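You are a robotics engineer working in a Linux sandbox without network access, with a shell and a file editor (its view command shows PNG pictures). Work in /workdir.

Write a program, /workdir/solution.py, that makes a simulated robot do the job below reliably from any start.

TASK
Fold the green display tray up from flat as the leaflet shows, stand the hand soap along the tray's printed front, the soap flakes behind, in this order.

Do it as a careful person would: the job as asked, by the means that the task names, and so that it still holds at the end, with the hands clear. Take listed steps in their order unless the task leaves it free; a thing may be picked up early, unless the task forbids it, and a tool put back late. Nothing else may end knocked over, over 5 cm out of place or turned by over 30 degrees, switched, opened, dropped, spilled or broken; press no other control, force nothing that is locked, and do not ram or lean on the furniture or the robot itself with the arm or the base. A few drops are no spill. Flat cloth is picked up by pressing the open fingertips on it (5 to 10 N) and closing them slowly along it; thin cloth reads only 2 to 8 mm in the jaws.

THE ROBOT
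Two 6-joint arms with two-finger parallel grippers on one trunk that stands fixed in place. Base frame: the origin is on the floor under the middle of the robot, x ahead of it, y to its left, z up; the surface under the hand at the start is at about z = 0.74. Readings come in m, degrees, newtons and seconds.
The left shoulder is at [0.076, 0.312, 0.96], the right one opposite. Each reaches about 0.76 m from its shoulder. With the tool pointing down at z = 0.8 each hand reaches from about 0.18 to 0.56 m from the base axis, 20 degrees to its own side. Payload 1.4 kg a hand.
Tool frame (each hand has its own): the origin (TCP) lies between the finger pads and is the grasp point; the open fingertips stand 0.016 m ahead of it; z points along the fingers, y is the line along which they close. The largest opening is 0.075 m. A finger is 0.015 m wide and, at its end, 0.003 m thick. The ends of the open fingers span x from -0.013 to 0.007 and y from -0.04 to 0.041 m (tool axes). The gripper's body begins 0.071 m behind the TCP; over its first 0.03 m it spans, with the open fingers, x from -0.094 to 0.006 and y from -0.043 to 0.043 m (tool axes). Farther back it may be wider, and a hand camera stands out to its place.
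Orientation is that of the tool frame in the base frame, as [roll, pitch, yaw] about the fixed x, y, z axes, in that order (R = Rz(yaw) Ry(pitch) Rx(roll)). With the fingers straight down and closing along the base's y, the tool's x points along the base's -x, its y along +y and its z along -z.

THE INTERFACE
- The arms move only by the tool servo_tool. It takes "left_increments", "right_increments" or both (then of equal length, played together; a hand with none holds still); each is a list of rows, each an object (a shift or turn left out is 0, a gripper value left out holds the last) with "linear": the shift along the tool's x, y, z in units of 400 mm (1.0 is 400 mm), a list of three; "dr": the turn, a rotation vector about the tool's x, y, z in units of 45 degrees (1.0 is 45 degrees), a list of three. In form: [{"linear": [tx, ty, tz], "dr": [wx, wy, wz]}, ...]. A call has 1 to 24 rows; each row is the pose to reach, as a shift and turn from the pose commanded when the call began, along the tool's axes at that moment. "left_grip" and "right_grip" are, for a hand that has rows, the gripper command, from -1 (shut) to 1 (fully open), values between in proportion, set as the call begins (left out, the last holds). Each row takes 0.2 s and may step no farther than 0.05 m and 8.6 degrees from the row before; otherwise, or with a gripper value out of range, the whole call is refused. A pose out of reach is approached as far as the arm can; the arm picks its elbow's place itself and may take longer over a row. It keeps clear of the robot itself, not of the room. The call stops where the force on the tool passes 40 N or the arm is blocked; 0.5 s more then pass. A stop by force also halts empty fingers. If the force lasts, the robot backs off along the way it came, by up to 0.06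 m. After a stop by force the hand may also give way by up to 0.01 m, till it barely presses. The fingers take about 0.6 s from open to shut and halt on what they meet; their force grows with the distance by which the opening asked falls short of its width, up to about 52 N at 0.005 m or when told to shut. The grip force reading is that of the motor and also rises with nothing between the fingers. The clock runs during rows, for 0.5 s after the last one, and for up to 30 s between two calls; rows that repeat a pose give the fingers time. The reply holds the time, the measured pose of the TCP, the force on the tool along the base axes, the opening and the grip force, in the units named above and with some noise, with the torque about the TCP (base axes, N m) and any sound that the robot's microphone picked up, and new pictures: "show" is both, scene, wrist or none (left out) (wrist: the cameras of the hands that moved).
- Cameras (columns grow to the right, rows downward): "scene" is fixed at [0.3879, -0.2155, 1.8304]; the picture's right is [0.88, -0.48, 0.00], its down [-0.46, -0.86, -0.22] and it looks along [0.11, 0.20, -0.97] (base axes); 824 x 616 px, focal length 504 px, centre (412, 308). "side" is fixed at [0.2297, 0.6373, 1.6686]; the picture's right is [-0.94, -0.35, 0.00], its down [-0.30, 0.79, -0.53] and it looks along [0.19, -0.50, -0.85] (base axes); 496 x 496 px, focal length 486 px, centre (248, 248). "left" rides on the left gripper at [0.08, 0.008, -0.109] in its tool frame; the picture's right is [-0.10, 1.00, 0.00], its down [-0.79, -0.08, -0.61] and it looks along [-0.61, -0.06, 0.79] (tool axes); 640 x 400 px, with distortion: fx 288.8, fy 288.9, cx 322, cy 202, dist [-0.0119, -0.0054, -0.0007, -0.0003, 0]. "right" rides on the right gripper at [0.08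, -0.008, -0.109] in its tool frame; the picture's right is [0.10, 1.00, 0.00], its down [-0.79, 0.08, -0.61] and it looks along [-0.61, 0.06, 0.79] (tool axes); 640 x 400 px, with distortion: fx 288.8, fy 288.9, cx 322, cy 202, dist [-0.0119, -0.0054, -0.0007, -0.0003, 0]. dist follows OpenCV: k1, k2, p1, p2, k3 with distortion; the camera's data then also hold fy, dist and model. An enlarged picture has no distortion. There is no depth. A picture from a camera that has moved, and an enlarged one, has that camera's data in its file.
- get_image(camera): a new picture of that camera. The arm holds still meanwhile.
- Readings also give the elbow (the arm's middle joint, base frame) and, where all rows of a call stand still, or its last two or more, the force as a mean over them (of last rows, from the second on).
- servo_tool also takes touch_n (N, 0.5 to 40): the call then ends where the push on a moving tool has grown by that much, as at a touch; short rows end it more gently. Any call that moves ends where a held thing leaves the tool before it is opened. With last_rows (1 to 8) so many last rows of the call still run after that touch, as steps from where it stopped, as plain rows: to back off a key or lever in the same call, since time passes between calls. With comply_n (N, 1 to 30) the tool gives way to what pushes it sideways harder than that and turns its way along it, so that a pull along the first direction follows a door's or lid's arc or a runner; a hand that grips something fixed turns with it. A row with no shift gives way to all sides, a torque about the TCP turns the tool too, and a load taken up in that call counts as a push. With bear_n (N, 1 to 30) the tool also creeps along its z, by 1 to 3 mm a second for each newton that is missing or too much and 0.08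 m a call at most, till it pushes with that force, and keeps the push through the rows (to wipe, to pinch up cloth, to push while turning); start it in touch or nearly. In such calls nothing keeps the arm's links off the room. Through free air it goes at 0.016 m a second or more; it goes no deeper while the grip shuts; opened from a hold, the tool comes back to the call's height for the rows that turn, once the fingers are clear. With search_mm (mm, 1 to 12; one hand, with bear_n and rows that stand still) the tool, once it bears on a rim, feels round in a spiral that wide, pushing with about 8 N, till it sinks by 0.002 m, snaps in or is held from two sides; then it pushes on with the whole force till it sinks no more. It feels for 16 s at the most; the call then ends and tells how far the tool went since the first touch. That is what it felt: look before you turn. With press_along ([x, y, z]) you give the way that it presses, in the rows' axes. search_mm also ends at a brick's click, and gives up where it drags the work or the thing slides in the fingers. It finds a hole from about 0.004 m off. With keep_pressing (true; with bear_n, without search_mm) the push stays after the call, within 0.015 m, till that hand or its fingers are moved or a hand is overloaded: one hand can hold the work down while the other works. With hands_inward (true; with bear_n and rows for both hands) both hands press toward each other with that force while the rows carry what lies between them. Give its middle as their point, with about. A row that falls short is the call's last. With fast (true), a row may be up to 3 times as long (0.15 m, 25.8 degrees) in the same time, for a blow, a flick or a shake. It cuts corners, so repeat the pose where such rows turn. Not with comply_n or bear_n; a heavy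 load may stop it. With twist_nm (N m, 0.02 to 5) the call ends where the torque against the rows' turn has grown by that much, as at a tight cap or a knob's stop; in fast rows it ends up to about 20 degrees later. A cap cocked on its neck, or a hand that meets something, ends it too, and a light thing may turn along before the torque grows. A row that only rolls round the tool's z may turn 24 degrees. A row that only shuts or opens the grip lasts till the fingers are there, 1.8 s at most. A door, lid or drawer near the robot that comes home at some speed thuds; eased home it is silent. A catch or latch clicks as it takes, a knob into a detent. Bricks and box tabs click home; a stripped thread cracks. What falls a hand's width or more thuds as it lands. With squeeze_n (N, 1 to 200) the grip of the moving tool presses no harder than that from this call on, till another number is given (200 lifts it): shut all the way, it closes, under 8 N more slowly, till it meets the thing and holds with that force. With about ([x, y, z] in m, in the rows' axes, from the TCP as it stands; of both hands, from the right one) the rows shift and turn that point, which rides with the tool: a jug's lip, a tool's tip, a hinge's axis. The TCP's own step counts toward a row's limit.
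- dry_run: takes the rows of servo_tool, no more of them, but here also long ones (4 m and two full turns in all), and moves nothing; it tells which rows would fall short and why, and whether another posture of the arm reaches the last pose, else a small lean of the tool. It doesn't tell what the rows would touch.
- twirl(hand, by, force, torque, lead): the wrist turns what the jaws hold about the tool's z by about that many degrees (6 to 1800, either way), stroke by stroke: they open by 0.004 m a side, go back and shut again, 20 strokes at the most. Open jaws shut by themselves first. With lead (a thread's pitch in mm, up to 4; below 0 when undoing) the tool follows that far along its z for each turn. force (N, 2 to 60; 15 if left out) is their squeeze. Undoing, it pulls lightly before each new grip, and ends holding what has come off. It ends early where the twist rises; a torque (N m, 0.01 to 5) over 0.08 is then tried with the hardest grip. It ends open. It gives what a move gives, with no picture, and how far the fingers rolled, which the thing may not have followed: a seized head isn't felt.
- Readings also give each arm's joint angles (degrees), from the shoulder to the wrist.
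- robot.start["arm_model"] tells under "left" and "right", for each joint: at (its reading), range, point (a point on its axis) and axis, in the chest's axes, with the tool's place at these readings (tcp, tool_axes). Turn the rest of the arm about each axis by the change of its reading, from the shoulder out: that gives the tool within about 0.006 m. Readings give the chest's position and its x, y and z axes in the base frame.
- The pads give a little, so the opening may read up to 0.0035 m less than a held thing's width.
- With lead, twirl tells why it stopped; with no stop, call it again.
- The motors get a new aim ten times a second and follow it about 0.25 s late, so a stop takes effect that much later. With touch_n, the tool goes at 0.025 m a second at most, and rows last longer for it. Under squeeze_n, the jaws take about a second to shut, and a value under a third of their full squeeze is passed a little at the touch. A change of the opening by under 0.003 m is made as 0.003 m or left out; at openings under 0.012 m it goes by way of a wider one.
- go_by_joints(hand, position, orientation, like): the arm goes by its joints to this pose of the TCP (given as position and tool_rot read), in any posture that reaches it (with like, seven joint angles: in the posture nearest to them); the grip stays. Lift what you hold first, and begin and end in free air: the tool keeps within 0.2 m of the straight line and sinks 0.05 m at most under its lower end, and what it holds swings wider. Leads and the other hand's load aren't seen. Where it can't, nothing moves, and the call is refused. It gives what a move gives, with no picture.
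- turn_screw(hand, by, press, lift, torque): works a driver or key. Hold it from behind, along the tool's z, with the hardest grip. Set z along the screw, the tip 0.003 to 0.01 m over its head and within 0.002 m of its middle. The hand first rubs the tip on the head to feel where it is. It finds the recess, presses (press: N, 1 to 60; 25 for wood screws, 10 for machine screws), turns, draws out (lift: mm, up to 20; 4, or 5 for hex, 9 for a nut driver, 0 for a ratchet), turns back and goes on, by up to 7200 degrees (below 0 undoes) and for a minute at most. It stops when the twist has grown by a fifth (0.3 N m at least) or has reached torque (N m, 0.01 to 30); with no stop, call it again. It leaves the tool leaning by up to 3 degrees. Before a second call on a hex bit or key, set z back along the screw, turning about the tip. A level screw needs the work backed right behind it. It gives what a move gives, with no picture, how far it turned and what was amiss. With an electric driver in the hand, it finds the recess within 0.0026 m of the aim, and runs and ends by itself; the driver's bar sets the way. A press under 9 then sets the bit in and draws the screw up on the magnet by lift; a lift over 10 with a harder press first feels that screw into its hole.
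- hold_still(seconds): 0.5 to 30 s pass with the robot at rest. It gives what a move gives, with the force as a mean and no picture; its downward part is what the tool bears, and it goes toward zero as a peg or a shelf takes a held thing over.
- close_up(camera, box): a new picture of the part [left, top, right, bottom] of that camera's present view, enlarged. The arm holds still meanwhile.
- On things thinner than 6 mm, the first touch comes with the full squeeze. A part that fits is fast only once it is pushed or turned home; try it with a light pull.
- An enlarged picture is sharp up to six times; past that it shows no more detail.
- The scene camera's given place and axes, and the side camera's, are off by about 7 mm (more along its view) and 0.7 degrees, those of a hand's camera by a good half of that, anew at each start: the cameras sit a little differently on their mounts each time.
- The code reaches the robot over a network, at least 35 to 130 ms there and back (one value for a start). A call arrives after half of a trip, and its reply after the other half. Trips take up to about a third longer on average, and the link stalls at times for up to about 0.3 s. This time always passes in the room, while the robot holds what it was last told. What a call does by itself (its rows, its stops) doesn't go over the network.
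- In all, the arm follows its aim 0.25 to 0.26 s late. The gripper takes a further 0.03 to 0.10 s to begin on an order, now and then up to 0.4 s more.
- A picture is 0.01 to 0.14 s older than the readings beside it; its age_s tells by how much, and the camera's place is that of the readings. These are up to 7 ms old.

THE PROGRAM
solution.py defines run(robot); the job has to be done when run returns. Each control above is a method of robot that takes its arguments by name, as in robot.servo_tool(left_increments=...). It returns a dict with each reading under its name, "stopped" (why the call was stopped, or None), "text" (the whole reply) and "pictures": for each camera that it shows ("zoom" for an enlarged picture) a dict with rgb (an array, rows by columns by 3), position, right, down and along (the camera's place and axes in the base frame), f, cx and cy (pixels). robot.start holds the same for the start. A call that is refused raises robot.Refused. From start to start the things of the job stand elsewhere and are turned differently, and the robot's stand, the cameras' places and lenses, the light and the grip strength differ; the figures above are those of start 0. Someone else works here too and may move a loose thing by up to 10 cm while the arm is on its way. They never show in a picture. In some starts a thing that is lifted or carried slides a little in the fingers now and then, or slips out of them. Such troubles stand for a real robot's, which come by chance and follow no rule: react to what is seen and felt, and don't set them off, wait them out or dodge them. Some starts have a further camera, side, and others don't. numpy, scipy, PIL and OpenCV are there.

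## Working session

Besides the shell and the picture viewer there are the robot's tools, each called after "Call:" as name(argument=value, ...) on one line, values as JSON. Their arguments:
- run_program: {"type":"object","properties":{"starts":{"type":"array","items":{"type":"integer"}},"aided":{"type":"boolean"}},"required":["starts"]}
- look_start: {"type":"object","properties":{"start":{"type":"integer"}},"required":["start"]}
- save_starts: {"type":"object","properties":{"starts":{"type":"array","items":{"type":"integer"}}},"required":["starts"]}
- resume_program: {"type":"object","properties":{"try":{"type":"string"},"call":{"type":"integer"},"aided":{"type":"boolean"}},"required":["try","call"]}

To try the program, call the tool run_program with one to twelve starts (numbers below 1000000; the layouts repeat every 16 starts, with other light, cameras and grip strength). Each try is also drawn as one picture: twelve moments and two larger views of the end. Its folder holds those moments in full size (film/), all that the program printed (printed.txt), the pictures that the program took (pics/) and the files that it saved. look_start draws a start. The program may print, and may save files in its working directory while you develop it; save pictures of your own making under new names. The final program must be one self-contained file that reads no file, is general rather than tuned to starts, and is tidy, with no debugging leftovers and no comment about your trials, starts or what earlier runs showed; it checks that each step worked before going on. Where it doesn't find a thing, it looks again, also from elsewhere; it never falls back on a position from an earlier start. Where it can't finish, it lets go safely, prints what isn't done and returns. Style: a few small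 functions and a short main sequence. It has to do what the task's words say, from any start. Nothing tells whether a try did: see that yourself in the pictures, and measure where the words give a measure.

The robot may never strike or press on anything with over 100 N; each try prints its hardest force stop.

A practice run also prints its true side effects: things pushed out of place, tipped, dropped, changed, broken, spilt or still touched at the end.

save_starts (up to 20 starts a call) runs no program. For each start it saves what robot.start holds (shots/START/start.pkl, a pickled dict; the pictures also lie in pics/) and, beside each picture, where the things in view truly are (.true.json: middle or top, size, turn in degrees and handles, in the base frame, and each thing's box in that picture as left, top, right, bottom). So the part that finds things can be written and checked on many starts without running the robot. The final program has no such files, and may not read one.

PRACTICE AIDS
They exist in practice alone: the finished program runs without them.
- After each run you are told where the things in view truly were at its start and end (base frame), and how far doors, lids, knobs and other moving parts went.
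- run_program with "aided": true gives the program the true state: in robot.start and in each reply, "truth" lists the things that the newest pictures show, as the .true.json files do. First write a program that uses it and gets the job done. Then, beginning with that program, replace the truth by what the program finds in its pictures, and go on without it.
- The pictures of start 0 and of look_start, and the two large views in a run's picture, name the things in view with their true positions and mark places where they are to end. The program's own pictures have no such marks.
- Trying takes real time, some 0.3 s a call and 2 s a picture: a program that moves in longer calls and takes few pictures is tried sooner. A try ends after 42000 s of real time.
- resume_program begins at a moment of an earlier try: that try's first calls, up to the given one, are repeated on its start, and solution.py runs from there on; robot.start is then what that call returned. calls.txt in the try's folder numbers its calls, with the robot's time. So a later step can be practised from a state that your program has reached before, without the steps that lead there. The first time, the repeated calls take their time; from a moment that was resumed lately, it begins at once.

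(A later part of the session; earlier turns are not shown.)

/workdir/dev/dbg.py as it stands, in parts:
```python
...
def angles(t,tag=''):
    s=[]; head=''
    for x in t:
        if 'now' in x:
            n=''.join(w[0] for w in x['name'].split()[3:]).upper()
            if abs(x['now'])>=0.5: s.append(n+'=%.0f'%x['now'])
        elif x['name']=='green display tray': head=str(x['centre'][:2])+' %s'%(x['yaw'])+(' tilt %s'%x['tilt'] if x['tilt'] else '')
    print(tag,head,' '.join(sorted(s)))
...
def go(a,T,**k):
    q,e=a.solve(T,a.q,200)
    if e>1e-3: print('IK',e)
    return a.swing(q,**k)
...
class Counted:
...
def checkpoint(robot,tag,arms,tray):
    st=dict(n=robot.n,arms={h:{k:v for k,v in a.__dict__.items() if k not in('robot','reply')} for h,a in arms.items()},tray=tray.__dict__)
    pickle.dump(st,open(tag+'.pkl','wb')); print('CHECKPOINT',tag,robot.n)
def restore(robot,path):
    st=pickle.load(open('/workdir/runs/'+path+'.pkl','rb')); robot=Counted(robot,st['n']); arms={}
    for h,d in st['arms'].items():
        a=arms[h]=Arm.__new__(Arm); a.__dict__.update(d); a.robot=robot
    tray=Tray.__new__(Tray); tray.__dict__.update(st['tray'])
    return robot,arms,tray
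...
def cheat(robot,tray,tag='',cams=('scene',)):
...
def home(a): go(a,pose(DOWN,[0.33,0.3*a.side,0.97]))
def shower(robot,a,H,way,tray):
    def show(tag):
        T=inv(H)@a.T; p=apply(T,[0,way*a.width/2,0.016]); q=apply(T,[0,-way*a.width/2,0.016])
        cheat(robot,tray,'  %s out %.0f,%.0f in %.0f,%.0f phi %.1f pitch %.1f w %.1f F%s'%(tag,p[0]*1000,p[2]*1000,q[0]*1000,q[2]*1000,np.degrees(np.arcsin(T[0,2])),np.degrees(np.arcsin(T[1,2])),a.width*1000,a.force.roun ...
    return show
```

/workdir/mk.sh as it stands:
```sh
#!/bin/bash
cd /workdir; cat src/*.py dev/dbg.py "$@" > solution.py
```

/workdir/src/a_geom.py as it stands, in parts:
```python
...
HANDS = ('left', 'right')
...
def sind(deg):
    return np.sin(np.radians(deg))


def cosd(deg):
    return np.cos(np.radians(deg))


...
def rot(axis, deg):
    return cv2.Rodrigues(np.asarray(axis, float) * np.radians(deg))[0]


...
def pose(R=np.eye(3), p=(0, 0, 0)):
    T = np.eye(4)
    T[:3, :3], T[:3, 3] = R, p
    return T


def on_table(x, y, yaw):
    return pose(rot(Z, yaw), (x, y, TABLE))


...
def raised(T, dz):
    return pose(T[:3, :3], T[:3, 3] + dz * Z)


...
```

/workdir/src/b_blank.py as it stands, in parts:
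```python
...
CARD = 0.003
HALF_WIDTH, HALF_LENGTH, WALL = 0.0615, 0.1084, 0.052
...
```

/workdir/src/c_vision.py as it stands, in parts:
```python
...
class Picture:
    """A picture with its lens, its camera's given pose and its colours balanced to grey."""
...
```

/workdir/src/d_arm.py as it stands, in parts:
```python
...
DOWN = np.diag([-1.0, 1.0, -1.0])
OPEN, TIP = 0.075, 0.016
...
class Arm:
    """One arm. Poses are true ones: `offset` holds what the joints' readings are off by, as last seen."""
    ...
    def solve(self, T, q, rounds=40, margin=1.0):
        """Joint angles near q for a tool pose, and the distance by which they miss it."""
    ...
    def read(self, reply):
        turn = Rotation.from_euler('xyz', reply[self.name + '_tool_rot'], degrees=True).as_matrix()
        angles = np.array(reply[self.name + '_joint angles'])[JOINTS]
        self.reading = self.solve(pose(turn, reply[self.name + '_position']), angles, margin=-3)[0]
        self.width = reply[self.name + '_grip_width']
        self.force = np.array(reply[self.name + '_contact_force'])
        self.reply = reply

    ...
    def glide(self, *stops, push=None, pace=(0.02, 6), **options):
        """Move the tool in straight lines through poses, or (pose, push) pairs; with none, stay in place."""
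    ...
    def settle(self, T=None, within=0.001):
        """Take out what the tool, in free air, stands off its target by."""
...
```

```bash
cd /workdir && head -72 runs/030_start9/printed.txt | cut -c1-150
```

```text
mount [ 0.0852  0.0127 -0.1173] 1.0
mount [ 0.0748 -0.0086 -0.107 ] 1.0
look l dq [-0.4 -0.2  0.3 -0.2 -1.4  0.5] tray [363.  35.] 7.0 [] [] 0.97
look l dq [-0.8 -0.2  0.9 -0.5 -1.7  0.5] tray [363.  35.] 7.0 [] [] 0.95
look l dq [-0.8 -0.2  0.9 -0.7 -1.7  0.3] tray [363.  35.] 7.0 [] [] 0.99
look l dq [-0.9 -0.4  0.8 -0.8 -2.  -0.1] tray [363.  35.] 7.0 [] [] 0.96
look r dq [ 0.6  0.4  0.  -0.2  2.7  0.5] tray [363.  35.] 7.0 [] [] 0.97
look r dq [ 0.6  0.4 -0.1  0.2  3.   1.2] tray [363.  35.] 7.0 [] [] 0.96
look r dq [ 0.6  0.7 -0.1 -0.   3.2  1. ] tray [363.  35.] 7.0 [] [] 0.98
look r dq [ 1.1  0.6 -0.5  0.2  3.2  0.9] tray [363.  35.] 7.0 [] [] 0.97
CHECKPOINT cal 26
stroke 0 i 0.016
  down out 61,-6 in -14,-3 phi -2.4 pitch 0.2 w 74.9 F[-0.  0. 19.] [0.363, 0.035] -83.0 
  sq out 56,-6 in -13,-3 phi -2.2 pitch 0.9 w 69.1 F[-5. -2. 17.] [0.362, 0.034] -83.0 
  7 out 55,3 in -14,-4 phi 5.8 pitch 1.7 w 68.8 F[-7. -3. 17.] [0.362, 0.034] -83.0 FW=11
  13 out 52,10 in -14,-4 phi 12.2 pitch 1.8 w 68.2 F[-8. -4. 16.] [0.362, 0.034] -83.0 FW=20
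  20 out 38,13 in -11,-4 phi 19.0 pitch 1.2 w 51.8 F[-4. -1. 17.] [0.363, 0.035] -83.0 FW=6
 [0.362, 0.035] -83.0 FW=6
stroke 1 i 0.016
  down out 58,-6 in -16,-3 phi -2.3 pitch -0.1 w 74.6 F[-3.  2. 18.] [0.362, 0.035] -83.0 FW=6
  sq out 55,-6 in -15,-3 phi -2.4 pitch 0.2 w 70.1 F[-6. -2. 16.] [0.362, 0.035] -83.0 FW=7
  10 out 51,7 in -15,-4 phi 8.8 pitch 1.0 w 66.9 F[-7. -4. 15.] [0.362, 0.035] -83.0 FW=22
  20 out 47,17 in -14,-4 phi 19.4 pitch 1.2 w 63.7 F[-7. -4. 16.] [0.362, 0.035] -83.0 FW=35
  30 out 40,24 in -11,-5 phi 29.8 pitch 1.6 w 58.2 F[-8. -6. 16.] [0.364, 0.035] -83.0 FW=45
 [0.366, 0.036] -83.0 FW=18
stroke 2 i 0.019
  down out 58,-6 in -17,-3 phi -2.4 pitch 0.4 w 74.9 F[ 0.  1. 19.] [0.366, 0.036] -83.0 FW=18
  sq out 53,-6 in -16,-3 phi -2.4 pitch 0.9 w 69.1 F[-6. -3. 17.] [0.365, 0.036] -83.0 FW=18
  10 out 49,7 in -15,-4 phi 9.2 pitch 1.7 w 65.3 F[-6. -4. 18.] [0.365, 0.036] -83.0 FW=35
  20 out 42,15 in -11,-4 phi 20.1 pitch 2.0 w 56.3 F[-2.  2. 17.] [0.368, 0.036] -83.0 FW=47
  30 out 32,19 in -8,-5 phi 30.7 pitch 1.6 w 46.7 F[-11.  -8.  17.] [0.376, 0.038] -84.0 FW=54
 [0.383, 0.04] -85.0 FW=25
stroke 3 i 0.021
  down out 56,-7 in -18,-4 phi -2.3 pitch 0.7 w 74.2 F[-4. -2. 20.] [0.383, 0.04] -85.0 FW=25
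  sq out 50,-6 in -17,-4 phi -2.2 pitch 1.6 w 67.2 F[-6. -3. 18.] [0.382, 0.04] -85.0 FW=25
  10 out 45,6 in -15,-4 phi 9.5 pitch 2.2 w 61.4 F[-7. -3. 17.] [0.383, 0.04] -85.0 FW=42
  20 out 39,14 in -12,-5 phi 20.6 pitch 2.1 w 54.4 F[-8. -3. 17.] [0.385, 0.04] -85.0 FW=54
ik miss 0.07
stop right stopped in row 5 (right hand): the force on the tool passed its limit at 40 N (the readings are from after the stop); the commanded pose is
  30 out 31,21 in -12,-1 phi 26.8 pitch 1.3 w 48.3 F[8. 9. 2.] [0.399, 0.043] -86.0 FW=46
 [0.401, 0.042] -86.0 FW=26
stroke 4 i 0.021
  down out 56,-7 in -18,-4 phi -2.3 pitch 1.2 w 74.9 F[-1.  1. 21.] [0.401, 0.042] -86.0 FW=26
  sq out 50,-7 in -17,-4 phi -2.2 pitch 1.9 w 67.8 F[-6. -3. 19.] [0.399, 0.042] -86.0 FW=27
  10 out 45,6 in -15,-4 phi 9.5 pitch 2.7 w 61.4 F[-8. -3. 17.] [0.4, 0.042] -86.0 FW=44
  20 out 38,13 in -11,-5 phi 20.4 pitch 2.7 w 52.8 F[-7. -4. 18.] [0.401, 0.043] -86.0 FW=58
ik miss 0.103
stop right stopped in row 4 (right hand): the force on the tool passed its limit at 40 N (the readings are from after the stop); the commanded pose is
  30 out 17,16 in -29,-1 phi 20.5 pitch -1.3 w 48.6 F[6. 8. 2.] [0.435, 0.05] -93.0 FW=45
 [0.43, 0.046] -94.0 FW=29
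stroke 5 i 0.022
  down out 55,-8 in -20,-5 phi -2.3 pitch 1.0 w 74.9 F[ 0.  2. 21.] [0.43, 0.046] -94.0 FW=29
  sq out 49,-8 in -19,-5 phi -2.3 pitch 1.9 w 68.5 F[-5. -2. 18.] [0.429, 0.046] -94.0 FW=29
  10 out 44,4 in -16,-5 phi 8.9 pitch 2.5 w 61.1 F[-7. -4. 19.] [0.429, 0.046] -94.0 FW=46
ik miss 0.031
  20 out 13,10 in -36,-2 phi 13.2 pitch -3.4 w 50.6 F[-10.  -5.  22.] [0.455, 0.057] -98.0 FW=54
ik miss 0.078
  30 out 11,8 in -26,-5 phi 19.4 pitch -8.0 w 39.7 F[ 2.  7. 24.] [0.46, 0.058] -99.0 FW=60
 [0.452, 0.041] -99.0 FW=30
stroke 6 i 0.023
  down out 55,-8 in -20,-5 phi -2.3 pitch 1.3 w 74.6 F[-0.  0. 19.] [0.452, 0.041] -99.0 FW=30
  sq out 49,-8 in -17,-5 phi -2.2 pitch 1.8 w 66.6 F[-3.  1. 18.] [0.45, 0.041] -99.0 FW=30
  10 out 44,4 in -16,-5 phi 8.8 pitch 2.5 w 60.5 F[-8. -3. 18.] [0.45, 0.041] -99.0 FW=47
ik miss 0.05
  20 out 29,8 in -17,-4 phi 15.3 pitch -2.6 w 47.7 F[ 0.  4. 12.] [0.463, 0.044] -101.0 FW=55
ik miss 0.07
  30 out 24,8 in -13,-6 phi 21.2 pitch -7.6 w 39.7 F[-1.  4. 22.] [0.466, 0.042] -102.0 FW=61
 [0.466, 0.041] -102.0 FW=31
stroke 7 i 0.023
  down out 52,-8 in -22,-5 phi -2.4 pitch -0.1 w 74.6 F[ 3.  6. 20.] [0.466, 0.041] -102.0 FW=31
  sq out 48,-8 in -20,-5 phi -2.4 pitch 0.4 w 68.5 F[-7. -3. 18.] [0.465, 0.042] -102.0 FW=31
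  10 out 41,3 in -20,-6 phi 8.1 pitch 1.1 w 62.1 F[-8. -2. 18.] [0.465, 0.042] -102.0 FW=48
```

```bash
cd /workdir && cat > src/f_fold.py <<'EOF'


# ---------------------------------------------------------------- folding

def pointing(tip, facing, lean=(0, 0, 0), finger=0.0):
    """The tool pointing down at `tip` with its camera toward `facing`, its top leaning by a vector of degrees.

    `finger` is the tool y of the point between the fingertips that comes to lie at `tip`.
    """
    R = rot(np.cross(Z, lean), 1) @ np.c_[facing, np.cross(facing, Z), -Z]
    return pose(R, tip - R @ (0, finger, TIP))


def astride(hinge, way, x, z, lean=0.0, finger=0.0):
    """The tool closing across a hinge (x outward), leaning inward; `finger` counts outward."""
    return hinge @ pointing(np.array([x, 0, z]), way * Y, -lean * X, way * finger)


def stroke(arm, hinge, way, inset, span, top, squeeze, show=lambda tag: None):
    """Pin the card with one fingertip, catch the flap's edge with the other and rock the hand to bend the crease."""
    def at(lean, width=OPEN, lift=0.0):
        return astride(hinge, way, -inset, lift, lean, -width / 2)

    arm.settle(at(-2, lift=0.012), 0.002)
    arm.glide(at(-2), (at(-2), -18 * Z), pace=(0.004, 6)); show('down')
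    arm.glide(at(-2, inset + span), hold=5, grip=0.04, squeeze_n=squeeze); show('sq')
    arm.glide(at(top, arm.width - 0.002), pace=(0.02, 2.5)); show('top')
    arm.glide(at(top / 2), push=-15 * Z, pace=(0.02, 4), grip=OPEN, squeeze_n=200)
    arm.glide((at(-2), -3 * Z), (at(-2, lift=0.012), 0))


def pin(arm, T, width=OPEN, force=20):
    arm.glide(raised(T, 0.015), grip=width)
    arm.settle(within=0.002)
    arm.glide(T, (T, -force * Z), pace=(0.005, 6))


def unpin(arm, height=0.1):
    T = arm.target
    arm.glide((T, 0), (raised(T, height), 0))
EOF
cat > dev/x5.py <<'EOF'
def run(robot):
    robot,arms,tray=restore(robot,'030_start9/cal')
    for h,o,s in (('right','left',-1),('left','right',1)):
        a=arms[h]; b=arms[o]; c=a.side; way=c*s; name=('wall',s)
        def hinge(u=0.06): return tray.T@pose(np.c_[s*X,s*Y,Z],(s*HALF_WIDTH,u*c,CARD))
        go(a,astride(hinge(),way,0.02,0.12))
        for k in range(4):
            th=tray.angles[name]
            if th>11: break
            stroke(a,hinge(),way,0.016,WALL*cosd(th),15 if th<3 else 20,10 if th<3 else 8,show=shower(robot,a,hinge(),way,tray))
            cheat(robot,tray,'',('scene',h)); 
            if tray.angles[name]==th: tray.angles[name]+=6.01
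        P=tray.T@pointing(np.array([-s*0.028,-c*0.105,CARD]),-X)
        go(b,raised(P,0.1)); pin(b,P); print('holder',b.force)
        H=hinge(); th=tray.angles[name]; show=shower(robot,a,H,way,tray); w=0.055
        drop=WALL*sind(th)-0.001
        def at(t,bias=0.003):
            if t<=90: return astride(H,way,WALL*cosd(t)-bias*cosd(t),WALL*sind(t)-drop-(0.014-drop)*max(0,(t-th)/(90-th)),0,w/2)
            return astride(H,way,0.038*cosd(t),0.038*sind(t),0,w/2)
        a.glide(raised(at(th,-0.008),0.015),grip=w); a.settle(at(th,-0.008)); show('beside')
        a.glide(at(th),push=-3*H[:3,0],pace=(0.004,6)); show('touch')
        for ts in ((20,30),(40,50),(60,75,90),(110,130),(150,165)):
            a.glide(*[at(t) for t in ts],push=(-3*H[:3,0] if ts[-1]<100 else -2*Z),pace=(0.005,6)); show(str(ts[-1]))
        a.glide(at(130),at(100),at(75,-0.01),raised(at(75,-0.01),0.08),push=0)
        unpin(b); home(b); home(a); cheat(robot,tray,'',('scene','side')); checkpoint(robot,'wall'+h,arms,tray)
EOF
./mk.sh dev/x5.py
```

```text
(no output)
```

Call:
resume_program(try="runs/030_start9", call=26, aided=true)

```text
start 9: the program ran to its end; ended at 200 s after 152 calls; force stops 1, the hardest at 41 N; side effects: none; picture: runs/031_start9/film.png
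truly, at the start (base frame, m): green display tray middle [0.363, 0.035, 0.741], turned -83.0 degrees; hand soap box middle [0.301, 0.449, 0.78], turned 45.0 degrees; hand soap box middle [0.436, 0.372, 0.78], turned 161.0 degrees; hand soap box middle [0.543, 0.295, 0.78], turned -22.0 degrees; soap flakes box middle [0.421, -0.271, 0.802], turned 110.0 degrees; soap flakes box middle [0.526, -0.168, 0.802], turned -174.0 degrees; green display tray right inner wall middle [0.386, -0.158, 0.741], turned to 0.0 degrees (shut 90.0, open 0.0); green display tray left inner wall middle [0.341, 0.227, 0.741], turned to 0.0 degrees (shut 90.0, open 0.0); green display tray right wall top middle [0.383, -0.129, 0.741], turned to 0.0 degrees (shut 90.0, open 0.0); green display tray right front ear middle [0.293, -0.107, 0.741], turned to 0.0 degrees (shut 90.0, open 0.0); green display tray left wall top middle [0.344, 0.198, 0.741], turned to 0.0 degrees (shut 90.0, open 0.0); green display tray right outer wall middle [0.379, -0.1, 0.741], turned to 0.0 degrees (shut 90.0, open 0.0); green display tray left outer wall middle [0.348, 0.169, 0.741], turned to 0.0 degrees (shut 90.0, open 0.0)
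truly, at the end (base frame, m): green display tray middle [0.364, -0.004, 0.741], turned -65.0 degrees; hand soap box middle [0.301, 0.449, 0.78], turned 45.0 degrees; hand soap box middle [0.436, 0.372, 0.78], turned 161.0 degrees; hand soap box middle [0.543, 0.295, 0.78], turned -22.0 degrees; soap flakes box middle [0.41, -0.323, 0.802], turned 115.0 degrees; soap flakes box middle [0.559, -0.16, 0.802], turned 176.0 degrees; green display tray right front ear middle [0.343, -0.16, 0.75], turned to -0.0 degrees (shut 90.0, open 0.0); green display tray right inner wall middle [0.447, -0.18, 0.742], turned to 0.2 degrees (shut 90.0, open 0.0); green display tray right wall top middle [0.434, -0.153, 0.742], turned to 0.4 degrees (shut 90.0, open 0.0); green display tray left inner wall middle [0.281, 0.172, 0.742], turned to -0.0 degrees (shut 90.0, open 0.0); green display tray right outer wall middle [0.421, -0.126, 0.742], turned to 0.0 degrees (shut 90.0, open 0.0); green display tray left back ear middle [0.385, 0.152, 0.749], turned to 1.0 degrees (shut 90.0, open 0.0); green display tray left wall top middle [0.294, 0.145, 0.742], turned to 0.2 degrees (shut 90.0, open 0.0); green display tray left outer wall middle [0.307, 0.118, 0.742], turned to 0.0 degrees (shut 90.0, open 0.0); green display tray front wall middle [0.286, -0.041, 0.751], turned to 20.0 degrees (shut 90.0, open 0.0); green display tray left front ear middle [0.231, 0.079, 0.75], turned to -0.0 degrees (shut 90.0, open 0.0)
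truly, parts that move: green display tray right inner wall turns from 90 (shut) to 0 (open) degrees: 0 at the start, 0 to 0.3 on the way, 0.2 at the end; green display tray left inner wall turns from 90 (shut) to 0 (open) degrees: 0 at the start, 0 to 0 on the way, -0 at the end; green display tray right wall top turns from 90 (shut) to 0 (open) degrees: 0 at the start, 0 to 0.5 on the way, 0.4 at the end; green display tray right front ear turns from 90 (shut) to 0 (open) degrees: 0 at the start, 0 to 0 on the way, -0 at the end; green display tray left wall top turns from 90 (shut) to 0 (open) degrees: 0 at the start, 0 to 0.3 on the way, 0.2 at the end; green display tray right outer wall turns from 90 (shut) to 0 (open) degrees: 0 at the start, -0.3 to 2.3 on the way, 0 at the end; green display tray left outer wall turns from 90 (shut) to 0 (open) degrees: 0 at the start, 0 to 1.7 on the way, 0 at the end; green display tray left front ear turns from 90 (shut) to 0 (open) degrees: 0 at the start, 0 to 0 on the way, -0 at the end
in -2,2 phi -2.4 pitch 0.7 w 40.3 F[ 1. -0.  3.] [0.396, 0.043] -73.0 FW=20 LBE=1
  top out 31,13 in -8,1 phi 16.4 pitch 0.3 w 40.3 F[ 6. -3.  0.] [0.393, 0.04] -73.0 FW=20 LBE=1
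 [0.388, 0.035] -73.0 FW=20 LBE=1
  down out 60,-6 in -15,-3 phi -2.0 pitch -0.3 w 74.9 F[ 2.  0. 25.] [0.388, 0.035] -73.0 FW=20 LBE=1
  sq out 51,-4 in -14,-2 phi -2.2 pitch -1.4 w 65.3 F[ 4. -0. 17.] [0.389, 0.035] -73.0 FW=20 LBE=1
  top out 24,11 in -15,-1 phi 17.8 pitch -1.8 w 40.6 F[ 0.  1. 18.] [0.39, 0.035] -73.0 BW=4 FW=20 LBE=1
 [0.39, 0.035] -73.0 BW=4 FW=20 LBE=1
  down out 57,-6 in -18,-3 phi -2.7 pitch -0.7 w 74.9 F[-1.  2. 24.] [0.39, 0.035] -73.0 BW=4 FW=20 LBE=1
  sq out 51,-5 in -16,-2 phi -2.6 pitch -1.5 w 66.6 F[ 6. -2. 20.] [0.39, 0.035] -73.0 BW=4 FW=20 LBE=1
  top out 44,18 in -18,-2 phi 18.1 pitch -1.7 w 64.6 F[ 5. -1. 19.] [0.39, 0.035] -73.0 BW=29 FW=20 LBE=1
 [0.39, 0.035] -73.0 BW=8 FW=20 LBE=1
  down out 57,-6 in -17,-3 phi -2.5 pitch 0.3 w 74.6 F[ 2.  0. 26.] [0.39, 0.035] -73.0 BW=8 FW=20 LBE=1
  sq out 50,-5 in -16,-2 phi -2.6 pitch -0.5 w 66.9 F[ 6. -2. 19.] [0.391, 0.035] -73.0 BW=8 FW=20 LBE=1
  top out 42,18 in -15,-1 phi 18.7 pitch -1.3 w 60.2 F[ 5.  0. 19.] [0.389, 0.034] -73.0 BW=34 FW=20 LBE=1
 [0.389, 0.034] -73.0 BW=12 FW=20 LBE=1
holder [-5.9 -2.2 23.1]
  beside out 59,1 in 4,1 phi 0.0 pitch -0.2 w 55.0 F[-8.  5.  2.] [0.389, 0.034] -73.0 BW=11 FW=20 LBE=1
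  touch out 49,1 in -6,1 phi -0.2 pitch -0.8 w 55.0 F[11. -2.  0.] [0.389, 0.034] -73.0 BW=12 FW=20 LBE=1
  30 out 46,8 in -9,8 phi 0.0 pitch -0.8 w 55.4 F[12. -1. -4.] [0.389, 0.034] -73.0 BW=20 FW=20 LBE=1
  50 out 37,13 in -18,14 phi -0.9 pitch -1.0 w 55.4 F[14. -2. -6.] [0.384, 0.034] -71.0 BW=25 FW=20 LBE=1
  90 out 13,29 in -42,29 phi 0.6 pitch 0.3 w 55.4 F[12.  2. -4.] [0.371, 0.029] -66.0 tilt 1 BW=35 FW=20 LBE=1 ROW=1
stop left None ['w 3 (row 3: the arm would meet the other arm; short by 0.004 m and 2.0 degrees)']
  130 out 8,28 in -47,27 phi 1.3 pitch 1.3 w 55.4 F[12.  0. -4.] [0.367, 0.027] -65.0 BW=35 FW=20 LBE=1 ROW=0
stop left None ['w 1 (row 1: the arm would meet the other arm; short by 0.012 m and 2.0 degrees)']
  165 out 7,29 in -48,28 phi 1.3 pitch 1.2 w 55.4 F[12.  1. -4.] [0.367, 0.027] -64.0 BW=36 FW=20 LBE=1
stop left None ['w 1 (row 1: the arm would meet the other arm; short by 0.022 m and 3.0 degrees)']
stop right None ['ow 1 (row 1: the arm would meet the other arm; short by 0.014 m and 1.0 degrees)']
 [0.364, -0.004] -65.0 FW=20 LBE=1
CHECKPOINT wallleft 178
```

```bash
cd /workdir && head -36 runs/031_start9/printed.txt | cut -c1-170
```

```text
  down out 61,-7 in -14,-3 phi -2.4 pitch 0.8 w 74.9 F[-2. -0. 21.] [0.363, 0.035] -83.0 
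  sq out 55,-6 in -14,-3 phi -2.2 pitch 1.7 w 68.5 F[-6. -2. 19.] [0.363, 0.034] -83.0 
  top out 50,12 in -13,-4 phi 14.4 pitch 1.9 w 65.9 F[-6. -3. 19.] [0.363, 0.034] -83.0 FW=22
 [0.363, 0.034] -83.0 FW=5
  down out 61,-6 in -14,-3 phi -2.2 pitch 0.4 w 74.6 F[-4.  0. 21.] [0.363, 0.034] -83.0 FW=5
  sq out 55,-6 in -14,-3 phi -2.2 pitch 1.1 w 68.8 F[-5.  0. 18.] [0.362, 0.034] -83.0 FW=5
  top out 48,17 in -14,-5 phi 19.4 pitch 2.0 w 65.3 F[-9. -3. 20.] [0.362, 0.034] -83.0 FW=30
 [0.362, 0.034] -83.0 FW=9
  down out 61,-7 in -13,-4 phi -2.3 pitch 0.9 w 74.9 F[-2. -1. 22.] [0.362, 0.034] -83.0 FW=9
  sq out 55,-6 in -12,-4 phi -2.1 pitch 1.8 w 67.2 F[-6. -0. 21.] [0.361, 0.034] -84.0 FW=9
  top out 47,17 in -14,-5 phi 19.7 pitch 2.1 w 64.0 F[-6. -3. 20.] [0.361, 0.034] -84.0 FW=38
 [0.361, 0.034] -84.0 FW=14
holder [-1.3 -0.3 23.5]
  beside out 57,1 in 2,1 phi -0.3 pitch -0.0 w 55.0 F[-3. -4.  2.] [0.362, 0.034] -83.0 FW=15
  touch out 48,2 in -7,2 phi -0.3 pitch 0.3 w 55.4 F[-10.  -5.   2.] [0.362, 0.034] -83.0 FW=15
  30 out 43,11 in -12,11 phi -0.0 pitch 0.5 w 55.4 F[-5. -0. -5.] [0.364, 0.033] -83.0 FW=23
  50 out 35,21 in -20,21 phi 0.5 pitch 1.1 w 55.4 F[-6. -1. -6.] [0.367, 0.033] -82.0 FW=33
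  90 out 13,35 in -43,32 phi 2.6 pitch 2.8 w 55.4 F[-12.  -8.  -0.] [0.378, 0.031] -78.0 tilt 2 FW=45 LBE=2 LOW=2
  130 out 11,25 in -44,18 phi 7.3 pitch 4.0 w 55.4 F[-12.  -7.   2.] [0.384, 0.032] -76.0 tilt 1 FW=36 LBE=1 LOW=1 ROW=2 RWT=0
stop right None ['ow 1 (row 1: the arm would meet the other arm; short by 0.009 m and 1.0 degrees)']
  165 out 11,25 in -44,18 phi 7.3 pitch 4.0 w 55.4 F[-12.  -8.   2.] [0.384, 0.032] -76.0 tilt 1 FW=36 LBE=1 LOW=1 ROW=2 RWT=0
stop right None ['ow 1 (row 1: the arm would meet the other arm; short by 0.036 m and 7.0 degrees)']
stop left None ['w 1 (row 1: the arm would meet the other arm; short by 0.01 m and 1.0 degrees)']
 [0.395, 0.048] -73.0 FW=20 LBE=1 RWT=0
CHECKPOINT wallright 92
stop left stopped in row 7 (left hand): the force on the tool passed its limit at 41 N (the readings are from after the stop); the commanded pose is now the measured one 
  down out 39,-1 in -35,5 phi -4.4 pitch 5.3 w 74.9 F[-0. -1.  5.] [0.395, 0.048] -73.0 FW=20 LBE=1 RWT=0
  sq out 38,0 in -2,2 phi -2.4 pitch 0.7 w 40.3 F[ 1. -0.  3.] [0.396, 0.043] -73.0 FW=20 LBE=1
  top out 31,13 in -8,1 phi 16.4 pitch 0.3 w 40.3 F[ 6. -3.  0.] [0.393, 0.04] -73.0 FW=20 LBE=1
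 [0.388, 0.035] -73.0 FW=20 LBE=1
  down out 60,-6 in -15,-3 phi -2.0 pitch -0.3 w 74.9 F[ 2.  0. 25.] [0.388, 0.035] -73.0 FW=20 LBE=1
  sq out 51,-4 in -14,-2 phi -2.2 pitch -1.4 w 65.3 F[ 4. -0. 17.] [0.389, 0.035] -73.0 FW=20 LBE=1
  top out 24,11 in -15,-1 phi 17.8 pitch -1.8 w 40.6 F[ 0.  1. 18.] [0.39, 0.035] -73.0 BW=4 FW=20 LBE=1
 [0.39, 0.035] -73.0 BW=4 FW=20 LBE=1
  down out 57,-6 in -18,-3 phi -2.7 pitch -0.7 w 74.9 F[-1.  2. 24.] [0.39, 0.035] -73.0 BW=4 FW=20 LBE=1
  sq out 51,-5 in -16,-2 phi -2.6 pitch -1.5 w 66.6 F[ 6. -2. 20.] [0.39, 0.035] -73.0 BW=4 FW=20 LBE=1
```

View /workdir/runs/031_start9/film.png

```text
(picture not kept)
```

```bash
cd /workdir && cat > dev/off.py <<'EOF'
import pickle,json,sys,time,glob,os
for f in sorted(glob.glob('/workdir/src/*.py')): exec(open(f).read())
exec(open('/workdir/dev/dbg.py').read())
class Fake:
    def __init__(s,n): s.start=pickle.load(open(f'/workdir/shots/{n}/start.pkl','rb'))
def offarms(n=9):
    r=Fake(n); arms={h:Arm(r,h) for h in HANDS}
    for a in arms.values(): a.reading=a.aim=a.solve(pose(DOWN,[0.33,0.3*a.side,0.97]),a.q,100)[0]
    return arms
def load(path):
    d=json.load(open(path[:-4]+'.json')); d['rgb']=cv2.imread(path)[:,:,::-1]; return Picture(d)
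EOF
cat > dev/an5.py <<'EOF'
exec(open('dev/off.py').read())
arms=offarms()
print(arms['left'].points.round(3),arms['left'].axes.round(2),arms['left'].zero,arms['left'].tool[:3,3])
for s in (-1,1):
 for xc in (0.33,0.38,0.43,0.47):
  for yaw in (0,20,40):
    out=[]
    for pitch in (0,10,20):
      best=(-1,)
      for h,a in arms.items():
        c=a.side; way=c*s
        for u in (-0.06,0,0.06):
          H=on_table(xc,0,yaw)@pose(np.c_[s*X,s*Y,Z],(s*HALF_WIDTH,u,CARD)); q=a.q; top=-1
          for lean in range(0,61,4):
            T=H@pointing(np.array([-0.02,0,0]),way*Y,-lean*X+pitch*way*Y,-way*0.035)
            q,m=a.solve(T,q,60,margin=4)
            if m>0.001: break
            top=lean
          best=max(best,(top,h[0],u))
      out.append(best)
    print(s,xc,yaw,out)
EOF
python3 dev/an5.py
```

```text
[[0.06  0.3   0.919]
 [0.075 0.313 0.96 ]
 [0.155 0.384 1.202]
 [0.344 0.551 1.193]
 [0.374 0.578 1.119]
 [0.344 0.552 1.084]] [[ 0.    0.   -1.  ]
 [-0.66  0.75  0.  ]
 [-0.66  0.75  0.  ]
 [-0.66  0.75  0.  ]
 [ 0.75  0.66  0.01]
 [-0.   -0.01  1.  ]] [-41.56  23.73  82.06  73.55  90.43 -40.93] [0.3007 0.5531 0.9523]
-1 0.33 0 [(40, 'r', -0.06), (48, 'r', -0.06), (48, 'r', 0)]
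-1 0.33 20 [(52, 'l', 0.06), (60, 'l', 0.06), (60, 'l', 0.06)]
-1 0.33 40 [(60, 'l', 0.06), (60, 'l', 0.06), (60, 'l', 0.06)]
-1 0.38 0 [(36, 'r', -0.06), (40, 'r', -0.06), (44, 'r', -0.06)]
-1 0.38 20 [(44, 'l', 0.06), (52, 'l', 0.06), (56, 'l', 0.06)]
-1 0.38 40 [(60, 'l', 0.06), (60, 'l', 0.06), (60, 'l', 0.06)]
-1 0.43 0 [(28, 'r', -0.06), (32, 'r', -0.06), (36, 'r', -0.06)]
-1 0.43 20 [(36, 'l', 0.06), (44, 'l', 0.06), (48, 'l', 0.06)]
-1 0.43 40 [(52, 'l', 0.06), (60, 'l', 0.06), (60, 'l', 0.06)]
-1 0.47 0 [(20, 'r', -0.06), (24, 'r', -0.06), (28, 'r', 0)]
-1 0.47 20 [(24, 'l', 0.06), (36, 'l', 0.06), (44, 'l', 0.06)]
-1 0.47 40 [(40, 'l', 0.06), (56, 'l', 0.06), (60, 'l', 0.06)]
1 0.33 0 [(60, 'r', 0.06), (60, 'r', 0.06), (60, 'r', 0.06)]
1 0.33 20 [(60, 'r', 0.06), (60, 'r', 0.06), (60, 'r', 0.06)]
1 0.33 40 [(60, 'r', 0.06), (60, 'r', 0.06), (60, 'r', 0.06)]
1 0.38 0 [(60, 'r', 0), (60, 'r', 0.06), (60, 'r', 0.06)]
1 0.38 20 [(60, 'r', 0), (60, 'r', 0.06), (60, 'r', 0.06)]
1 0.38 40 [(60, 'r', 0.06), (60, 'r', 0.06), (60, 'r', 0.06)]
1 0.43 0 [(60, 'r', -0.06), (60, 'r', -0.06), (60, 'r', 0)]
1 0.43 20 [(60, 'l', 0.06), (60, 'l', 0.06), (60, 'r', -0.06)]
1 0.43 40 [(60, 'l', 0.06), (60, 'l', 0.06), (60, 'l', 0.06)]
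1 0.47 0 [(-1, 'r', 0.06), (-1, 'r', 0.06), (60, 'r', -0.06)]
1 0.47 20 [(-1, 'r', 0.06), (60, 'l', 0.06), (60, 'l', 0.06)]
1 0.47 40 [(60, 'l', 0.06), (60, 'l', 0.06), (60, 'l', 0.06)]
```

```bash
cd /workdir && python3 - <<'EOF'
s=open('src/f_fold.py').read()
a=s.index('def stroke'); b=s.index('def pin(')
s=s[:a]+'''def stroke(arm, hinge, way, inset, span, angle, top, squeeze, narrowest=0.02, show=lambda tag: None):
    """Pin the card with one fingertip, catch the flap's edge with the other and rock the hand to bend the crease."""
    def at(lean, width=OPEN, lift=0.0):
        return astride(hinge, way, -inset, lift, lean, -width / 2)

    def width_at(lean):
        rise = span * sind(angle + 2) + inset * (sind(2) + sind(lean))
        return max(narrowest, np.sqrt(max(span ** 2 - rise ** 2, 0)) + inset * cosd(lean))

    arm.settle(at(-2, lift=0.012), 0.002)
    arm.glide(at(-2), (at(-2), -22 * Z), pace=(0.004, 6)); show('down')
    arm.glide(at(-2, width_at(-2)), hold=5, grip=narrowest, squeeze_n=squeeze); show('sq')
    for part in np.linspace(0, top, 7)[1:].reshape(3, 2):
        arm.glide(*[at(lean, width_at(lean)) for lean in part], pace=(0.02, 2.5)); show('%.0f/%.0f' % (part[-1], 1000*width_at(part[-1])))
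    arm.glide(at(top / 2), push=-18 * Z, pace=(0.02, 4), grip=OPEN, squeeze_n=200)
    arm.glide((at(-2), -3 * Z), (at(-2, lift=0.012), 0))


'''+s[b:]
open('src/f_fold.py','w').write(s)
s=open('dev/dbg.py').read()
s=s.replace("w %.1f F%s'%(","w %.1f g %.1f F%s'%(").replace("a.width*1000,a.force.round(0))","a.width*1000,a.reply[a.name+'_gripper_force'],a.force.round(0))")
open('dev/dbg.py','w').write(s)
EOF
cat > dev/x6.py <<'EOF'
def run(robot):
    robot,arms,tray=restore(robot,'030_start9/cal')
    for h,s,top in (('right',-1,32),('left',1,40)):
        a=arms[h]; c=a.side; way=c*s; name=('wall',s)
        def hinge(u=0.05): return tray.T@pose(np.c_[s*X,s*Y,Z],(s*HALF_WIDTH,u*c,CARD))
        go(a,astride(hinge(),way,0.02,0.12))
        for k in range(7):
            th=tray.angles[name]
            if th>72: break
            i=min(0.045,OPEN-WALL*cosd(th)-0.007); print('stroke',k,'i %.3f'%i)
            stroke(a,hinge(),way,i,WALL,th,15 if th<3 else top if th<50 else 6,8 if th<3 else 5,0.016,show=shower(robot,a,hinge(),way,tray))
            cheat(robot,tray,'',('scene',h))
        a.glide(raised(a.target,0.12)); home(a); cheat(robot,tray,'',('scene','side')); checkpoint(robot,'wall'+h,arms,tray)
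EOF
./mk.sh dev/x6.py
```

```text
(no output)
```

Call:
resume_program(try="runs/030_start9", call=26, aided=true)

```text
start 9: the program ran to its end; ended at 300 s after 255 calls; force stops 4, the hardest at 40 N; side effects: none; picture: runs/032_start9/film.png
truly, at the start (base frame, m): green display tray middle [0.363, 0.035, 0.741], turned -83.0 degrees; hand soap box middle [0.301, 0.449, 0.78], turned 45.0 degrees; hand soap box middle [0.436, 0.372, 0.78], turned 161.0 degrees; hand soap box middle [0.543, 0.295, 0.78], turned -22.0 degrees; soap flakes box middle [0.421, -0.271, 0.802], turned 110.0 degrees; soap flakes box middle [0.526, -0.168, 0.802], turned -174.0 degrees; green display tray right inner wall middle [0.386, -0.158, 0.741], turned to 0.0 degrees (shut 90.0, open 0.0); green display tray left inner wall middle [0.341, 0.227, 0.741], turned to 0.0 degrees (shut 90.0, open 0.0); green display tray right wall top middle [0.383, -0.129, 0.741], turned to 0.0 degrees (shut 90.0, open 0.0); green display tray right front ear middle [0.293, -0.107, 0.741], turned to 0.0 degrees (shut 90.0, open 0.0); green display tray left wall top middle [0.344, 0.198, 0.741], turned to 0.0 degrees (shut 90.0, open 0.0); green display tray right outer wall middle [0.379, -0.1, 0.741], turned to 0.0 degrees (shut 90.0, open 0.0); green display tray left outer wall middle [0.348, 0.169, 0.741], turned to 0.0 degrees (shut 90.0, open 0.0)
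truly, at the end (base frame, m): green display tray middle [0.361, 0.042, 0.741], turned -91.0 degrees; hand soap box middle [0.301, 0.449, 0.78], turned 45.0 degrees; hand soap box middle [0.436, 0.372, 0.78], turned 161.0 degrees; hand soap box middle [0.543, 0.295, 0.78], turned -22.0 degrees; soap flakes box middle [0.421, -0.271, 0.802], turned 110.0 degrees; soap flakes box middle [0.531, -0.169, 0.802], turned -176.0 degrees; green display tray left inner wall middle [0.365, 0.237, 0.742], turned to -0.0 degrees (shut 90.0, open 0.0); green display tray left front ear middle [0.288, 0.176, 0.762], turned to -0.0 degrees (shut 90.0, open 0.0); green display tray left wall top middle [0.365, 0.207, 0.742], turned to -0.0 degrees (shut 90.0, open 0.0); green display tray left outer wall middle [0.364, 0.177, 0.742], turned to 0.1 degrees (shut 90.0, open 0.0); green display tray right inner wall middle [0.357, -0.152, 0.742], turned to -0.0 degrees (shut 90.0, open 0.0); green display tray left back ear middle [0.446, 0.173, 0.756], turned to 0.5 degrees (shut 90.0, open 0.0); green display tray right wall top middle [0.358, -0.122, 0.742], turned to 0.0 degrees (shut 90.0, open 0.0); green display tray right front ear middle [0.283, -0.088, 0.762], turned to -0.0 degrees (shut 90.0, open 0.0); green display tray right outer wall middle [0.359, -0.093, 0.742], turned to 0.3 degrees (shut 90.0, open 0.0); green display tray right back ear middle [0.441, -0.091, 0.756], turned to 0.1 degrees (shut 90.0, open 0.0)
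truly, parts that move: green display tray right inner wall turns from 90 (shut) to 0 (open) degrees: 0 at the start, 0 to 0 on the way, -0 at the end; green display tray left inner wall turns from 90 (shut) to 0 (open) degrees: 0 at the start, 0 to 0 on the way, -0 at the end; green display tray right wall top turns from 90 (shut) to 0 (open) degrees: 0 at the start, 0 to 0 on the way, 0 at the end; green display tray right front ear turns from 90 (shut) to 0 (open) degrees: 0 at the start, 0 to 0 on the way, -0 at the end; green display tray left wall top turns from 90 (shut) to 0 (open) degrees: 0 at the start, 0 to 0 on the way, -0 at the end; green display tray right outer wall turns from 90 (shut) to 0 (open) degrees: 0 at the start, 0 to 0.3 on the way, 0.3 at the end; green display tray left outer wall turns from 90 (shut) to 0 (open) degrees: 0 at the start, 0 to 0.3 on the way, 0.1 at the end; green display tray left front ear turns from 90 (shut) to 0 (open) degrees: 0 at the start, 0 to 0 on the way, -0 at the end
,-13 in -28,-8 phi -3.9 pitch 1.8 w 74.2 g 0.0 F[-1. -2. 31.] [0.377, 0.046] -93.0 FW=56 LBE=1
  sq out 47,-5 in -21,-3 phi -2.2 pitch 0.8 w 67.5 g 8.9 F[ 4. -2. 22.] [0.379, 0.046] -93.0 FW=56 LBE=1
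  5/68 out 44,0 in -23,-3 phi 3.4 pitch -1.5 w 67.2 g 8.1 F[ 6. -2. 23.] [0.379, 0.046] -93.0 BW=8 FW=56 LBE=1
  10/68 out 43,6 in -24,-3 phi 8.0 pitch -1.4 w 66.9 g 5.8 F[ 7. -1. 24.] [0.379, 0.046] -93.0 BW=14 FW=56 LBE=1
  15/67 out 40,11 in -24,-4 phi 13.0 pitch -1.2 w 66.2 g 10.0 F[ 6. -1. 23.] [0.379, 0.046] -93.0 BW=20 FW=56 LBE=1
 [0.379, 0.046] -93.0 BW=4 FW=56 LBE=1
stroke 4 i 0.016
  down out 49,-13 in -26,-8 phi -3.4 pitch 2.0 w 74.6 g 0.0 F[ 0.  1. 31.] [0.378, 0.046] -93.0 BW=4 FW=56 LBE=1
  sq out 50,-6 in -22,-3 phi -2.1 pitch 0.8 w 71.7 g 5.5 F[ 5. -2. 22.] [0.379, 0.046] -93.0 BW=5 FW=56 LBE=1
  13/67 out 44,11 in -25,-3 phi 11.6 pitch -1.3 w 70.7 g 5.8 F[ 4.  1. 23.] [0.379, 0.046] -93.0 BW=21 FW=56 LBE=1
  27/65 out 17,14 in -26,-4 phi 23.1 pitch -0.6 w 46.4 g 0.1 F[ 3. -0. 24.] [0.379, 0.046] -93.0 BW=9 FW=56 LBE=1
  40/62 out -12,4 in -24,-4 phi 34.2 pitch -0.8 w 13.8 g 0.0 F[ 1. -1. 20.] [0.381, 0.045] -93.0 BW=9 FW=56 LBE=0
 [0.38, 0.045] -93.0 BW=9 FW=56 LBE=0
stroke 5 i 0.017
  down out 48,-13 in -26,-8 phi -3.6 pitch 1.7 w 73.9 g 0.1 F[-1. -2. 31.] [0.379, 0.045] -92.0 BW=9 FW=56 LBE=0
  sq out 50,-6 in -21,-3 phi -2.1 pitch 0.5 w 71.4 g 6.6 F[ 5. -2. 24.] [0.38, 0.045] -93.0 BW=9 FW=56 LBE=0
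  13/66 out 43,10 in -23,-4 phi 11.7 pitch -1.4 w 66.6 g 12.7 F[ 6. -1. 24.] [0.38, 0.045] -93.0 BW=29 FW=56 LBE=0
  27/64 out 32,21 in -21,-4 phi 25.0 pitch -1.4 w 58.2 g 6.2 F[ 5. -0. 22.] [0.377, 0.045] -92.0 BW=43 FW=56 LBE=0
  40/60 out 21,28 in -19,-4 phi 38.2 pitch -1.7 w 50.9 g 5.1 F[ 6.  0. 20.] [0.371, 0.044] -92.0 BW=51 FW=55 LBE=0
 [0.37, 0.044] -92.0 BW=24 FW=55 LBE=0
stroke 6 i 0.020
  down out 44,-13 in -30,-8 phi -3.7 pitch 1.8 w 74.2 g 0.1 F[-2. -1. 30.] [0.368, 0.044] -92.0 BW=24 FW=55 LBE=0
  sq out 44,-6 in -26,-3 phi -2.2 pitch 0.7 w 70.1 g 8.3 F[ 6. -2. 23.] [0.37, 0.044] -92.0 BW=24 FW=55 LBE=0
  13/64 out 35,9 in -26,-3 phi 11.6 pitch -1.1 w 62.1 g 6.5 F[ 5. -1. 23.] [0.368, 0.043] -92.0 BW=46 FW=55 LBE=0
  27/59 out 24,19 in -25,-4 phi 24.8 pitch -1.4 w 54.1 g 6.3 F[ 5. -0. 22.] [0.366, 0.043] -92.0 BW=63 FW=55 LBE=0
  40/53 out 14,24 in -22,-5 phi 38.7 pitch -1.3 w 46.1 g 5.8 F[ 3.  1. 24.] [0.362, 0.042] -91.0 BW=74 FW=55 LBE=0
 [0.361, 0.042] -91.0 BW=36 FW=55 LBE=0
 [0.361, 0.042] -91.0 LBE=0
CHECKPOINT wallleft 281
```

```bash
cd /workdir && head -48 runs/032_start9/printed.txt | cut -c1-150
```

```text
stroke 0 i 0.016
  down out 61,-7 in -14,-4 phi -2.3 pitch 0.7 w 74.9 g 0.0 F[-1.  0. 25.] [0.363, 0.035] -83.0 
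  sq out 55,-7 in -14,-4 phi -2.2 pitch 1.6 w 69.8 g 10.1 F[-5. -0. 24.] [0.363, 0.034] -83.0 
  5/68 out 54,-0 in -15,-5 phi 3.6 pitch 2.2 w 69.4 g 9.2 F[-6. -1. 24.] [0.363, 0.034] -83.0 FW=8
  10/68 out 53,6 in -15,-5 phi 8.8 pitch 2.3 w 68.8 g 6.2 F[-8. -2. 23.] [0.363, 0.034] -83.0 FW=15
  15/67 out 51,11 in -15,-5 phi 13.7 pitch 2.4 w 68.2 g 9.1 F[-7. -1. 25.] [0.363, 0.034] -83.0 FW=22
 [0.363, 0.034] -83.0 FW=5
stroke 1 i 0.016
  down out 60,-7 in -14,-4 phi -2.3 pitch 0.5 w 74.9 g 0.1 F[-0.  2. 24.] [0.363, 0.034] -83.0 FW=5
  sq out 56,-7 in -15,-4 phi -2.2 pitch 1.1 w 70.7 g 6.1 F[-5.  1. 25.] [0.362, 0.034] -83.0 FW=5
  11/67 out 53,7 in -16,-4 phi 9.4 pitch 1.9 w 70.1 g 2.7 F[-7. -2. 23.] [0.362, 0.034] -83.0 FW=17
  21/66 out 41,15 in -13,-5 phi 21.0 pitch 1.7 w 57.0 g 0.1 F[-3. -0. 23.] [0.363, 0.035] -83.0 FW=9
  32/63 out 5,2 in -10,-6 phi 28.5 pitch 0.8 w 17.0 g 0.1 F[-6. -4. 20.] [0.361, 0.035] -83.0 FW=9
 [0.361, 0.035] -83.0 FW=9
stroke 2 i 0.017
  down out 62,-7 in -13,-4 phi -2.1 pitch 1.1 w 74.9 g 0.0 F[-1.  2. 25.] [0.361, 0.035] -83.0 FW=9
  sq out 55,-7 in -13,-4 phi -2.2 pitch 1.6 w 67.8 g 6.3 F[-5.  0. 23.] [0.361, 0.035] -83.0 FW=9
  11/67 out 51,7 in -12,-5 phi 10.1 pitch 2.9 w 64.0 g 13.4 F[-5.  1. 24.] [0.361, 0.035] -83.0 FW=26
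  21/65 out 46,16 in -7,-5 phi 21.6 pitch 2.9 w 56.6 g 8.5 F[-7. -3. 23.] [0.362, 0.035] -83.0 FW=38
  32/62 out 38,22 in -6,-6 phi 32.8 pitch 2.5 w 52.2 g 4.5 F[-7. -3. 22.] [0.364, 0.036] -83.0 FW=47
 [0.364, 0.036] -83.0 FW=21
stroke 3 i 0.019
  down out 58,-7 in -17,-4 phi -2.3 pitch 0.9 w 74.6 g 0.1 F[-4.  0. 28.] [0.364, 0.036] -83.0 FW=21
  sq out 51,-7 in -17,-4 phi -2.3 pitch 1.8 w 67.8 g 4.4 F[-3.  2. 24.] [0.364, 0.036] -83.0 FW=21
  11/65 out 46,6 in -13,-5 phi 10.2 pitch 2.3 w 60.8 g 11.7 F[-7. -1. 24.] [0.364, 0.036] -83.0 FW=39
stop right stopped in row 7 (right hand): the force on the tool passed its limit at 40 N (the readings are from after the stop); the commanded pose is
  21/62 out 41,18 in -7,-1 phi 22.2 pitch 2.5 w 51.5 g 2.0 F[-1. -0.  1.] [0.369, 0.037] -83.0 FW=46
  32/58 out 24,25 in -20,-1 phi 30.9 pitch -0.5 w 50.9 g 0.0 F[-10.  -6.   2.] [0.381, 0.04] -82.0 FW=24
 [0.381, 0.04] -82.0 FW=24
stroke 4 i 0.021
  down out 54,-8 in -20,-5 phi -2.3 pitch -0.0 w 74.9 g 0.1 F[-1. -1. 28.] [0.381, 0.04] -82.0 FW=24
  sq out 51,-7 in -20,-5 phi -1.8 pitch 0.9 w 71.0 g 5.9 F[-5. -2. 26.] [0.38, 0.04] -82.0 FW=24
  11/64 out 45,6 in -21,-5 phi 9.6 pitch 2.2 w 66.9 g 6.0 F[-8. -1. 23.] [0.38, 0.04] -82.0 FW=42
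  21/61 out 37,15 in -18,-6 phi 20.8 pitch 2.0 w 59.2 g 6.6 F[-7. -3. 23.] [0.381, 0.04] -82.0 FW=58
ik miss 0.028
stop right stopped in row 7 (right hand): the force on the tool passed its limit at 40 N (the readings are from after the stop); the commanded pose is
  32/56 out 22,23 in -22,-2 phi 28.7 pitch 0.6 w 50.6 g 1.5 F[5. 6. 1.] [0.397, 0.047] -83.0 FW=64
 [0.403, 0.044] -86.0 FW=31
stroke 5 i 0.024
  down out 55,-8 in -19,-6 phi -2.3 pitch 0.7 w 74.2 g 0.0 F[-4.  0. 28.] [0.403, 0.044] -86.0 FW=31
  sq out 47,-8 in -19,-5 phi -2.2 pitch 2.0 w 66.6 g 6.2 F[-5. -0. 25.] [0.402, 0.044] -86.0 FW=31
  11/63 out 40,5 in -18,-6 phi 10.3 pitch 2.6 w 58.9 g 7.0 F[-7. -1. 24.] [0.403, 0.044] -86.0 FW=51
  21/58 out 32,13 in -16,-6 phi 21.6 pitch 2.6 w 51.2 g 8.1 F[-8. -3. 23.] [0.403, 0.044] -86.0 FW=67
ik miss 0.006
ik miss 0.089
stop right stopped in row 5 (right hand): the force on the tool passed its limit at 40 N (the readings are from after the stop); the commanded pose is
  32/51 out 21,18 in -21,-2 phi 25.1 pitch 1.4 w 45.8 g 1.9 F[7. 8. 3.] [0.414, 0.048] -88.0 FW=74
 [0.435, 0.042] -95.0 FW=37
```

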